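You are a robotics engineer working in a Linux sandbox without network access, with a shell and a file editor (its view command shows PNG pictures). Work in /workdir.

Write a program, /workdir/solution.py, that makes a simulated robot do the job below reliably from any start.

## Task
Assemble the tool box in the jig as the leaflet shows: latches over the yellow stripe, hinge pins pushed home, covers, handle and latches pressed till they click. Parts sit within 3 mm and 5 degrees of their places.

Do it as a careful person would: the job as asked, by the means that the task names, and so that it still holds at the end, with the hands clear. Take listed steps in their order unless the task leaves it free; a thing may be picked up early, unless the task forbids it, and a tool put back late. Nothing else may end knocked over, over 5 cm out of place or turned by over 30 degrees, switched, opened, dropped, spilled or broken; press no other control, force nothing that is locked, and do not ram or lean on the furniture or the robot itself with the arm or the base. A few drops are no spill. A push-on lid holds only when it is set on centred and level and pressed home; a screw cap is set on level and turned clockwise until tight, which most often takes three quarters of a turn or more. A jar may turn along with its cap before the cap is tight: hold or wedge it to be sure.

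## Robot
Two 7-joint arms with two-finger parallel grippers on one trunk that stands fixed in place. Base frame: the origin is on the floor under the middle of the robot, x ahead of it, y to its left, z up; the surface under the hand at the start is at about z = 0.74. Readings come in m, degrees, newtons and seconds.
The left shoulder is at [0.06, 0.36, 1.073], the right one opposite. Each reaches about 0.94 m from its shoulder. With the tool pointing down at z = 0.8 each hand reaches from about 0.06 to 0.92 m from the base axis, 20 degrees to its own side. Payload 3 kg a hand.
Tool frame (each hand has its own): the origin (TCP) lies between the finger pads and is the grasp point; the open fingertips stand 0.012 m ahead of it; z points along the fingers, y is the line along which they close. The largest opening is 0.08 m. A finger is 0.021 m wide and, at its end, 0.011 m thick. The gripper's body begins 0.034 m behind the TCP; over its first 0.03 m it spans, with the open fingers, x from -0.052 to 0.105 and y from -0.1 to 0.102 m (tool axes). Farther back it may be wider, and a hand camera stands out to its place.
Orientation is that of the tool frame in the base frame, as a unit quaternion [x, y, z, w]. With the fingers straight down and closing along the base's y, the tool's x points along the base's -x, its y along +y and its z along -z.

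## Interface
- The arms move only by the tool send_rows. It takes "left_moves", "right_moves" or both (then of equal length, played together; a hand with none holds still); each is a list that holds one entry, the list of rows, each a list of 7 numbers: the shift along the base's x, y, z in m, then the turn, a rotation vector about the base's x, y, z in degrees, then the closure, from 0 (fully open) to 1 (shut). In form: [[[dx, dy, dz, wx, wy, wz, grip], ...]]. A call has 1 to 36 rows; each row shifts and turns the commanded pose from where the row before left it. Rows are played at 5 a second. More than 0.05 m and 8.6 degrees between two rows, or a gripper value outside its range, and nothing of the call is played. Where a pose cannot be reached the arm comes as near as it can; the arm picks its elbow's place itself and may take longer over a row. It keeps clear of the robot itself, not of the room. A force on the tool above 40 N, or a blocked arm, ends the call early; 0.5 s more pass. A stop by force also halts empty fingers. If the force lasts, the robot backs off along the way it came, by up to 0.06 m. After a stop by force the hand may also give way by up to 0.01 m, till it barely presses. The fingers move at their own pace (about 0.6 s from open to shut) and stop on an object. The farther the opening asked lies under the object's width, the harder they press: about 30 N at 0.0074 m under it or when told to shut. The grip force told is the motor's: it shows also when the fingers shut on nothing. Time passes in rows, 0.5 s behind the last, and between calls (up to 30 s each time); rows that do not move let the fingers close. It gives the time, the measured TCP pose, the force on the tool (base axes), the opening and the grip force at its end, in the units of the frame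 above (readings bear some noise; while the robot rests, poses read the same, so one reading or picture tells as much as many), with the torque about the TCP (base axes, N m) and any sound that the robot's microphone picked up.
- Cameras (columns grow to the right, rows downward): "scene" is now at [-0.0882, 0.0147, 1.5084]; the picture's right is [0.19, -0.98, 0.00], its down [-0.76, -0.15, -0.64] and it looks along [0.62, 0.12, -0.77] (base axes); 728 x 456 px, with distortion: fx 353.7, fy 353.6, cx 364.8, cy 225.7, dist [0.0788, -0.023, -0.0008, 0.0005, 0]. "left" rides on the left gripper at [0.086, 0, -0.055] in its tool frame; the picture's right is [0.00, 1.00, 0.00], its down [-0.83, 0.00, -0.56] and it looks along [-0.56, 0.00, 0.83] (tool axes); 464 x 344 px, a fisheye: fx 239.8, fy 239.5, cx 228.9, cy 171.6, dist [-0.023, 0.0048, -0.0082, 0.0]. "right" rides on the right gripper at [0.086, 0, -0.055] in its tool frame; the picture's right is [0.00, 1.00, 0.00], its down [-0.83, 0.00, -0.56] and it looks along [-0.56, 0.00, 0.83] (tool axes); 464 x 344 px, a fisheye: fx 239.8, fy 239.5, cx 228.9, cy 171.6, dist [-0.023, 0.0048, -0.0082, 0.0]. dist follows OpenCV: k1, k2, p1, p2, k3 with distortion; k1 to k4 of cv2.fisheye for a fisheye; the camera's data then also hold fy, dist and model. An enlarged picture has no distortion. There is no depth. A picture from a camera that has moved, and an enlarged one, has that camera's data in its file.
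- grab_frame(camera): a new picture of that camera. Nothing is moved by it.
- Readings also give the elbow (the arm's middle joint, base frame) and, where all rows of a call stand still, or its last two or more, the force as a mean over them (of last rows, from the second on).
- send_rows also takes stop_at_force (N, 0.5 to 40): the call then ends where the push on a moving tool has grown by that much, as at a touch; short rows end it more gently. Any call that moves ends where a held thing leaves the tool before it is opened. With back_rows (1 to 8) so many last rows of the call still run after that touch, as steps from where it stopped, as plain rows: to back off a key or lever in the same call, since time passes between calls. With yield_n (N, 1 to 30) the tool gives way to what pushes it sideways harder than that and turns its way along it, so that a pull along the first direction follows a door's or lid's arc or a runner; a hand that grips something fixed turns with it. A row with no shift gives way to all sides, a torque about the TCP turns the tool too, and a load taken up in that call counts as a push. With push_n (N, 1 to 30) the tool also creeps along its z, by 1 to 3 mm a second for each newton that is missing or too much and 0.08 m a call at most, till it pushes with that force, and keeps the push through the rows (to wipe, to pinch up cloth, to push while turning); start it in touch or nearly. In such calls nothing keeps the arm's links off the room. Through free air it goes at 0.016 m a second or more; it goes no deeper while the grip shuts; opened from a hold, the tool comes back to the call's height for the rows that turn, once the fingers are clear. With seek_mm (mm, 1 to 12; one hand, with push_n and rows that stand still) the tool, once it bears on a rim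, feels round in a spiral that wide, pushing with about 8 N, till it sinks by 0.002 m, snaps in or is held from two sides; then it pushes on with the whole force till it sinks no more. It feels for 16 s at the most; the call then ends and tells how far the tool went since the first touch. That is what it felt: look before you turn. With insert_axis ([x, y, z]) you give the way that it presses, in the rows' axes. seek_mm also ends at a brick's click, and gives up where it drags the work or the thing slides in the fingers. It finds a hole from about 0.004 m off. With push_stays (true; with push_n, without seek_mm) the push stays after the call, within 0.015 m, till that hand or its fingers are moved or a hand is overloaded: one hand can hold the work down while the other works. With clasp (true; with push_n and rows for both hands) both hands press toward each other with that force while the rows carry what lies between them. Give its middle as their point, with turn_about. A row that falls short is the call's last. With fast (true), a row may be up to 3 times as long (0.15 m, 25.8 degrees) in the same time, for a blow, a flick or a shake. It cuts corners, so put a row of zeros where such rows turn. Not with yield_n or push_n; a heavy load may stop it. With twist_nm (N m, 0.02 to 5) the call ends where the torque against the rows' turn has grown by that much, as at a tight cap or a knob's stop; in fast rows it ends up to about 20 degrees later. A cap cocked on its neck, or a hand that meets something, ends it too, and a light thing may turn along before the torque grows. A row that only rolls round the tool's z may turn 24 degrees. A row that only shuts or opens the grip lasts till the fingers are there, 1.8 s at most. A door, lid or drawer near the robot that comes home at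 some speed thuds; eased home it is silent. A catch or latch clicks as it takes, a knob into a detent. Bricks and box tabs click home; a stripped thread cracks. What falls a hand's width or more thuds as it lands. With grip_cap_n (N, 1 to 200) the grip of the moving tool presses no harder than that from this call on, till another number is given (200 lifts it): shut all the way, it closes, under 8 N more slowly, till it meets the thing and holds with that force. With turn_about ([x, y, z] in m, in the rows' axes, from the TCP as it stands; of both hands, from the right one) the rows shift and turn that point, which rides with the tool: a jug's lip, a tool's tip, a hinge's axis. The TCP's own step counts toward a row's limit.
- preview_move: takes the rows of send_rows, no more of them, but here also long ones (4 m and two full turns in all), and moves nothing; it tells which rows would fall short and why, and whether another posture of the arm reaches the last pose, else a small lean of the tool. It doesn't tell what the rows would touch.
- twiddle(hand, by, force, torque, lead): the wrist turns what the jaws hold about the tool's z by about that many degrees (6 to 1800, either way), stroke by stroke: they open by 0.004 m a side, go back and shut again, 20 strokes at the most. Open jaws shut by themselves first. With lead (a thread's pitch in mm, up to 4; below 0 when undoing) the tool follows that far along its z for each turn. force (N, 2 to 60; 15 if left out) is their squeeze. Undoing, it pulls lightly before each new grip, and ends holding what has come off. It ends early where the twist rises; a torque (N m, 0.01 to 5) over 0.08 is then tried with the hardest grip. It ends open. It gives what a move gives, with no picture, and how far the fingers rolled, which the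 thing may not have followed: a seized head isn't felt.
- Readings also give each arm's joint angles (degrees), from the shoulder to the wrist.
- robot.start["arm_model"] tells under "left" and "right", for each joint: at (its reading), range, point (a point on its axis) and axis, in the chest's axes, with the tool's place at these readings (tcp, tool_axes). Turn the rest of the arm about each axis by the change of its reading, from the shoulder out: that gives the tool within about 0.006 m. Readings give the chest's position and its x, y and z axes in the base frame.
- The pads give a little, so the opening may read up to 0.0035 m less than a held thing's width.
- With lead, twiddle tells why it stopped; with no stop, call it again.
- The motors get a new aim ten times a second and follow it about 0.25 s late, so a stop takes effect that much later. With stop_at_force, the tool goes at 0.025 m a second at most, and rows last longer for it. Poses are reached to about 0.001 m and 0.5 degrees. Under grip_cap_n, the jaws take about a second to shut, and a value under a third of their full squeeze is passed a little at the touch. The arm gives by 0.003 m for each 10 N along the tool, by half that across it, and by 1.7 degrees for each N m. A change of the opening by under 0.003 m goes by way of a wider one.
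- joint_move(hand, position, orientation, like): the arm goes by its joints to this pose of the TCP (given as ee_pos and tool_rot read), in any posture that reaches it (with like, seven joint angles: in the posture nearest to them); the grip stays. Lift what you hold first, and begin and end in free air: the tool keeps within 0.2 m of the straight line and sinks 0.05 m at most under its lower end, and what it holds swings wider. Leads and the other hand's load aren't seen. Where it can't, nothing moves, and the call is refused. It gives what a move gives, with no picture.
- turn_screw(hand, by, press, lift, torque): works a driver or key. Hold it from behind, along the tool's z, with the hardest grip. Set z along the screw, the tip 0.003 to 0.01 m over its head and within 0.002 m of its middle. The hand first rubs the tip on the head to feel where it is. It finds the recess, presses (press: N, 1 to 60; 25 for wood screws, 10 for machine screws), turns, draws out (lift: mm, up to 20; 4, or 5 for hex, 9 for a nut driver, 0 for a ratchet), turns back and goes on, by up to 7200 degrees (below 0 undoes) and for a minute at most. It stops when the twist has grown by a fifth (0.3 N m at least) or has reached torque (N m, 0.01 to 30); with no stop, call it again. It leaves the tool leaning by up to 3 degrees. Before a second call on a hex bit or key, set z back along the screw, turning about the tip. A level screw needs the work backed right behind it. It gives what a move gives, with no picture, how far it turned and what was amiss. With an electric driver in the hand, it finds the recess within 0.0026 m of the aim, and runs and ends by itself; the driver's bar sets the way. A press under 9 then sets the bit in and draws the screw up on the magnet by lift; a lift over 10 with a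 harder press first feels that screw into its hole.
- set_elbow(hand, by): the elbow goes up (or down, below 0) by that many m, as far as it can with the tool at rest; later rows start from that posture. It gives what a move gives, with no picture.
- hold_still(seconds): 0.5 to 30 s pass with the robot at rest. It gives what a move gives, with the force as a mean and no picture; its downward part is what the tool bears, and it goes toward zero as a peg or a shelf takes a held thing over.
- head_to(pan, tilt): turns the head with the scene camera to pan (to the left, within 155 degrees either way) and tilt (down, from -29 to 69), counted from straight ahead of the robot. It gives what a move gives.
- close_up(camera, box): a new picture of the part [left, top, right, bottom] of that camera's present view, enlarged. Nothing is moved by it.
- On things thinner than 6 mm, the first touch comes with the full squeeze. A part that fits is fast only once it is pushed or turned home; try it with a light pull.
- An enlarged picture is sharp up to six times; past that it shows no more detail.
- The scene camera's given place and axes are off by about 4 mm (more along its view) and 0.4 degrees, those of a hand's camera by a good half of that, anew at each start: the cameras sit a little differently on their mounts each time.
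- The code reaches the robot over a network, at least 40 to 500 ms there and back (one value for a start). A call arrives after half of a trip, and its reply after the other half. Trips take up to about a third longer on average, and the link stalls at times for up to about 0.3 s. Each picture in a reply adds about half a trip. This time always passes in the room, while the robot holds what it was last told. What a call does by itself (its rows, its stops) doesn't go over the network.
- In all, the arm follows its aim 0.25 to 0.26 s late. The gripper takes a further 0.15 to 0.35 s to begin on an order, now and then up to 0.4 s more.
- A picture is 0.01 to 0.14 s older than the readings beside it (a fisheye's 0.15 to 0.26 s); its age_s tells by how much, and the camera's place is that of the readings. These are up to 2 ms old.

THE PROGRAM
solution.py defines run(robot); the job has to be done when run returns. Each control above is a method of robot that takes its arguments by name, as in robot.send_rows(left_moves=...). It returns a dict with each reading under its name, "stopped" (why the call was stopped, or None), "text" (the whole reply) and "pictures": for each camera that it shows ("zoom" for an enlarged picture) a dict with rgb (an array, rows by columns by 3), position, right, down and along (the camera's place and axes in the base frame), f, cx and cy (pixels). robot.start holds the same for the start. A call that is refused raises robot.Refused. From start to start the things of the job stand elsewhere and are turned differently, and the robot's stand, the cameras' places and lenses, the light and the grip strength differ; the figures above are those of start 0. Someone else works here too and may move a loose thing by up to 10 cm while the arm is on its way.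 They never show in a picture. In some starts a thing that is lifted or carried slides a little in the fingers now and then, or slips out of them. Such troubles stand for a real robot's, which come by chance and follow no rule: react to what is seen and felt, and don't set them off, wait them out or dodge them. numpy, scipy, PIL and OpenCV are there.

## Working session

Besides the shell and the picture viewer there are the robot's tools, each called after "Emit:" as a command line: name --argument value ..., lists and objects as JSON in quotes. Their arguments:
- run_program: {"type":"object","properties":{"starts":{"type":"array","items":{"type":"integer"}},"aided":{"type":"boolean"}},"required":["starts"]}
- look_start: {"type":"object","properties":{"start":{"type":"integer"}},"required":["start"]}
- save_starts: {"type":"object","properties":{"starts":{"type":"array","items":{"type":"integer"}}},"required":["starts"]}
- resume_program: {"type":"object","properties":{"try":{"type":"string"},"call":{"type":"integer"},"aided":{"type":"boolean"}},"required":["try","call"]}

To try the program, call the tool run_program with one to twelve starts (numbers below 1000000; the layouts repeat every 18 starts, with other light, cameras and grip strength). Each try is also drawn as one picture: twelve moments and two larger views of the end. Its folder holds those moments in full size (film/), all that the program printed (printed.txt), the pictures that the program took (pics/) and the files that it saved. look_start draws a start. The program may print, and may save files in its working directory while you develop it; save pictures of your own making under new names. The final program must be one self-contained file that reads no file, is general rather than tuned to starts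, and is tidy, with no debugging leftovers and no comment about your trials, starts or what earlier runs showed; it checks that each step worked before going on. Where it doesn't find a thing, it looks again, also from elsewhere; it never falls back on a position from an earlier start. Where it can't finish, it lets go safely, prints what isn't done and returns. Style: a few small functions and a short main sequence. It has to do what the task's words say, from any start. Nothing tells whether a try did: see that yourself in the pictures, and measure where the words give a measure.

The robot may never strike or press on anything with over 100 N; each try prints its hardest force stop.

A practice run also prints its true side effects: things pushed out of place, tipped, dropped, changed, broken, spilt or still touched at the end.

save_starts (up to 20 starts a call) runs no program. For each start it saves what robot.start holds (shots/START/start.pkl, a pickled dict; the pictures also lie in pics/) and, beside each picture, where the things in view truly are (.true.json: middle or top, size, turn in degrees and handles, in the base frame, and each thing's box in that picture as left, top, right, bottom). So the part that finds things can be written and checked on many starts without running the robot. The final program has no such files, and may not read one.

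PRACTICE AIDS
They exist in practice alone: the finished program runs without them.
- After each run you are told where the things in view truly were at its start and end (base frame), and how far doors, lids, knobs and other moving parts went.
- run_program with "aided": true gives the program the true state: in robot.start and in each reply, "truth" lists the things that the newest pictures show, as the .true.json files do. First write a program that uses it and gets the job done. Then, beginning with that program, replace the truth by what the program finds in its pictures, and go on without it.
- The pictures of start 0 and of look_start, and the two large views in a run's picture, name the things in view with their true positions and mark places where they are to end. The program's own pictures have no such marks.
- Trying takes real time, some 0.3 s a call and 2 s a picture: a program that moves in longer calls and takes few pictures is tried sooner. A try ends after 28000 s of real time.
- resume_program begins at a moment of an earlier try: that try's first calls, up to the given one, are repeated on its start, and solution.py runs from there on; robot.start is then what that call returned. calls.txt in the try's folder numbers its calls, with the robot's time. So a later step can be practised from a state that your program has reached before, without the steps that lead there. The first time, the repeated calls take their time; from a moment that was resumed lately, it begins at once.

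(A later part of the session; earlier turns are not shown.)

```bash
cd /workdir; n=$(grep -n -m1 "=== assemble pin" runs/043_start100/log.txt | cut -d: -f1); sed -n "$n,+48p" runs/043_start100/log.txt | cut -c1-200; head -9 runs/043_start100/log.txt | cut -c1-170; cmp solution.py keep/solution_final.py && python -c "import solution; print('imports', callable(solution.run))"; grep -n "print(\|open(\|DEV\|import " solution.py
```

```text
441  694.4 === assemble pin [-125.    74.6   80.4] real 774
448  707.7    fit PIN pic 448 d [-0.8 -0.7 -0.  -0.  -0.  -0.2] q 0.69 0.50 mid [575.6 -62.2 765.8] yaw -0.2
448  707.7    fit LATCH pic 448 d [-0.4 -0.2  0.1 -0.  -0.   0. ] q 0.89 0.60 mid [512.8 -57.3 746.9] yaw -36.4
448  707.7    fit PIN pic 448 d [-1.8 -0.7  0.  -0.   0.  -0.1] q 0.84 0.42 mid [574.7 -18.2 765.8] yaw -0.2
448  707.7 pick  PIN@[575. -18. 766.] Hold(left c6.6 w11 at [545. -18. 767.] spin -2 lean [  9. -24.] post [ 38  38   0 113 -58  26  89])
451  715.2    closed 9.7 of 11 F [-0.4  0.   0.1]
452  718.8 insert  Hold(left c10.5 w11 at [839.  47. 833.] spin -94 lean [-24. -19.] post [ 20  62   0  64  32  30 -98]) BODY@[ 769. -100.  797.] [-125.   75.   80.    0.    0.    0.]
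457  728.5    fit PIN pic 457 d [-0.4 -0.1  0.1  0.1  1.   0. ] q 0.54 0.44 mid [839.7  60.5 831.7] yaw -89.8
457  728.5    fit PIN pic 457 d [-1.1 -0.1  0.1 -0.1  3.6 -0.1] q 0.67 0.38 mid [840.2  59.9 830.6] yaw -88.8
457  728.5    fit PIN pic 457 d [-1.6 -0.1 -0.9  0.2 -2.9  0.1] q 0.67 0.50 mid [841.3  60.8 827.4] yaw -86.1
457  728.5    fit PIN pic 457 d [-2.8 -0.1  3.4  0.6  4.3  0.6] q 0.34 0.55 mid [838.   57.2 835.5] yaw -94.4
457  728.5    fit PIN pic 457 d [-1.9 -0.4 -2.1  3.4 -0.3  0.5] q 0.25 0.60 mid [842.   64.7 819.9] yaw -82.2
457  728.5    fit PIN pic 457 d [ 8.5 -0.2 -1.5 -0.5 -5.5  0.8] q 0.32 0.64 mid [833.6  74.1 846.9] yaw -104.7
457  728.5    fit BODY pic 457 d [-0.  -0.2 -0.  -0.  -0.   0.1] q 0.43 0.64 mid [ 768.7 -100.3  796.5] yaw -89.9
460  736.3    let go [-132.7   74.9   81.9   20.1   -0.2   -0.1] F [-0.1  3.1  2.7]
462  739.2 push_home  PIN@[840.  19. 834.] [839.  25. 832.   0.   0. -90.] 20
472  751.0    fit PIN pic 472 d [-0.6  1.5 -1.3 -0.  -0.2 -0.2] q 0.23 0.25 mid [841.3  11.2 831.8] yaw -90.3
472  751.0 study  [839.4  10.7 832.5] 51.57536453183663 203.2876822659183
484  766.3    fit PIN pic 476 d [-1.2 -2.8  1.1 -0.   0.2  0.5] q 0.27 0.35 mid [836.4  11.9 832.5] yaw -89.5
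484  766.3 TROUBLE the pin does not sit in its place
493  774.6 search  PIN@[839.  11. 832.] 
493  774.6 study  [839.4  10.7 760. ] 143.2876822659183 300
495  779.8    unlike left [  19   30    0  118  -13  -14 -109] [  21   30   -3  117  -22  -14 -101]
505  790.2 study  [869.8  36.  749.8] 51.57536453183663 203.2876822659183
517  804.0    examined pin [509, 513, 517] [869.8  36.  749.8] (array([892. ,  33.1, 744.5]), [-0.11, -0.69, -0.71], -6) real 11
517  804.0 === assemble pin [-125.    74.6   80.4] real 912
517  804.0 in_the_way  
517  804.0 set_aside  LATCH@[513. -57. 747.]
521  823.4    fit PIN pic 521 d [ 0.  0.  0.  0.  0. -0.] q 0.00 0.00 mid [575.6 -62.2 765.8] yaw -0.2
521  823.4    fit LATCH pic 521 d [ 0.3  0.4 -0.  -0.1  0.1 -0. ] q 0.95 0.93 mid [513.1 -56.9 746.9] yaw -36.4
521  823.4 pick  LATCH@[513. -57. 747.] Hold(left c5.9 w40 at [513. -58. 753.] spin -126 lean [-0.  0.] post [ 42  41   0 109   0  28 -83])
524  830.2    closed 39.6 of 40 F [ 0.8 -0.1 -0.2]
525  831.9 set_down  Hold(left c0.1 w40 at [719. 207. 753.] spin -150 lean [-0.  0.] post [  13   48    0   94    0   36 -136])
529  836.9    fit LATCH pic 529 d [ 0.2 -0.1 -0.5 -0.2 -0.3  0.1] q 0.92 0.81 mid [720.  207.2 778. ] yaw -59.9
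530  839.8    ! left stopped in row 9 (left hand): TOUCH [] at [719.6 206.7 753.3] F [-0.1, 0.4, 0.2] w 39.6
530  839.8    let go [-292.1  -71.   -11.2   87.7   23.7   23.5] F [-0.1  0.4  0.2]
536  851.9    fit PIN pic 536 d [-1.2 -0.   0.  -0.   0.   0.3] q 0.84 0.25 mid [574.4 -62.2 765.8] yaw 0.0
536  851.9 pick  PIN@[574. -62. 766.] Hold(left c5.7 w11 at [544. -62. 767.] spin -2 lean [  9. -24.] post [ 42  41   0 107 -52  29  87])
539  858.2    closed 9.6 of 11 F [ 0.2  0.9 -0.2]
540  861.9 insert  Hold(left c10.5 w11 at [839.  47. 833.] spin -94 lean [-24. -19.] post [ 20  62   0  64  32  30 -98]) BODY@[ 769. -100.  797.] [-125.   75.   80.    0.    0.    0.]
545  871.5    fit PIN pic 545 d [ 0.  -0.1 -0.1  0.2 -0.5  0.1] q 0.75 0.56 mid [838.9  61.  832.2] yaw -90.4
545  871.5    fit BODY pic 545 d [ 0.1  0.   0.   0.   0.  -0. ] q 0.62 0.62 mid [ 768.9 -100.4  796.6] yaw -90.0
548  879.2    let go [-130.2   73.5   80.    19.9    0.1    0. ] F [-0.2  0.5 -0.1]
550  881.7 push_home  PIN@[839.  16. 832.] [839.  25. 832.   0.   0. -90.] 20
558  890.9    fit PIN pic 558 d [-0.5  0.1 -0.1 -0.  -0.3  0. ] q 0.87 0.67 mid [839.6  11.1 832.4] yaw -90.1
558  890.9    off [-0.5  0.1  0. ]
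558  890.9 === assemble pin [125.   74.6  80.4] real 1010
558  890.9 in_the_way  
558  890.9 TROUBLE the pin cannot be gripped
 15   17.8    fit JIG pic 15 d [-1.8 17.5 -0.2 -0.1  0.  -0.3] q 0.95 0.74 mid [ 766.9 -101.6  760.8] yaw -89.9
 19   22.7    fit JIG pic 19 d [-4.7 17.9  0.4  0.1 -0.1 -0.4] q 0.97 0.75 mid [767.3 -98.7 761.4] yaw -90.1
 23   26.5    fit JIG pic 23 d [-3.3 17.5 -0.7  0.3 -0.1 -0.1] q 0.96 0.82 mid [ 766.9 -100.2  760.3] yaw -89.7
 27   31.3    fit JIG pic 27 d [-5.5 15.6 -0.5  0.1 -0.  -0.3] q 0.98 0.73 mid [765.  -97.9 760.5] yaw -89.9
 35   45.5    fit JIG pic 35 d [-4.4 15.2 -0.5 -0.2  0.2 -0.4] q 0.98 0.81 mid [764.6 -99.  760.5] yaw -90.1
 39   50.4    fit JIG pic 39 d [-4.1 14.1 -1.2  0.  -0.  -0.7] q 0.97 0.81 mid [763.5 -99.4 759.8] yaw -90.3
 43   54.1    fit JIG pic 43 d [-3.9 14.5 -0.3 -0.2 -0.1 -0.3] q 0.97 0.88 mid [763.9 -99.5 760.7] yaw -89.9
 47   59.0    fit JIG pic 47 d [-2.6 15.2 -0.3  0.  -0.1 -0.4] q 0.98 0.87 mid [ 764.6 -100.9  760.7] yaw -90.0
 50   64.4 calibrated [([-2.81, 0.22, -0.95, 0.0, 0.08, 0.13], np.float64(1.0025)), ([-0.99, 0.24, -0.86, -0.14, -0.0, 0.04], np.float64(1.0025))] [765.03, -99.99, 752.0,
imports True
6:from collections import namedtuple
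7:from contextlib import suppress
8:from copy import copy
9:from functools import cached_property, lru_cache
10:from itertools import islice, product
12:import cv2
13:import numpy as np
14:from scipy.optimize import least_squares
15:from scipy.spatial.transform import Rotation
1491:def footprint(model, pose, corner, cell):
1501:        cv2.fillConvexPoly(free, footprint(model, inv(jig) @ pose, low, cell), 0)
1506:        outline = footprint(part.model, pose, -reach * cell, cell)
2023:        print("Stopped because %s. Not done: %s." % (trouble, ", ".join(step[0] for step in steps)))
```

View /workdir/pics/m.png

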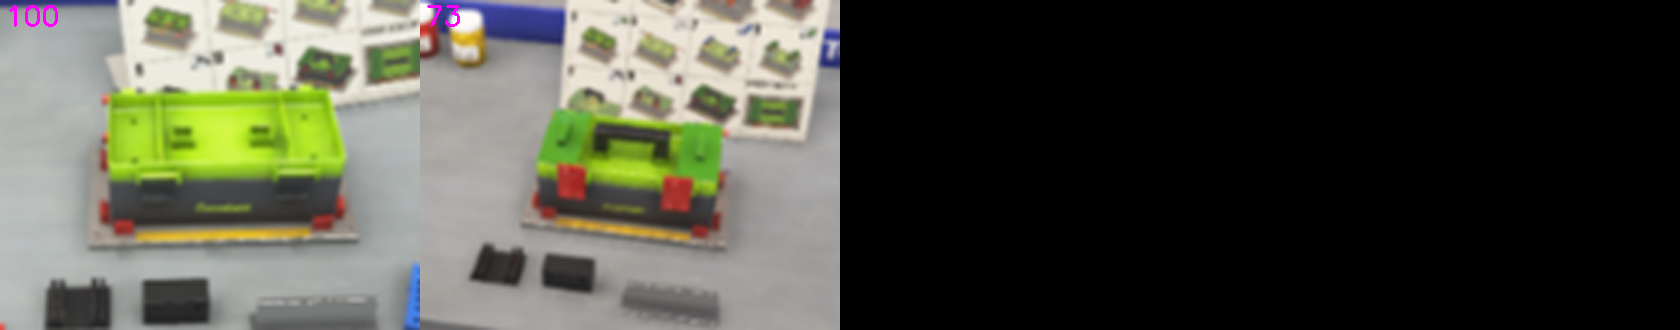

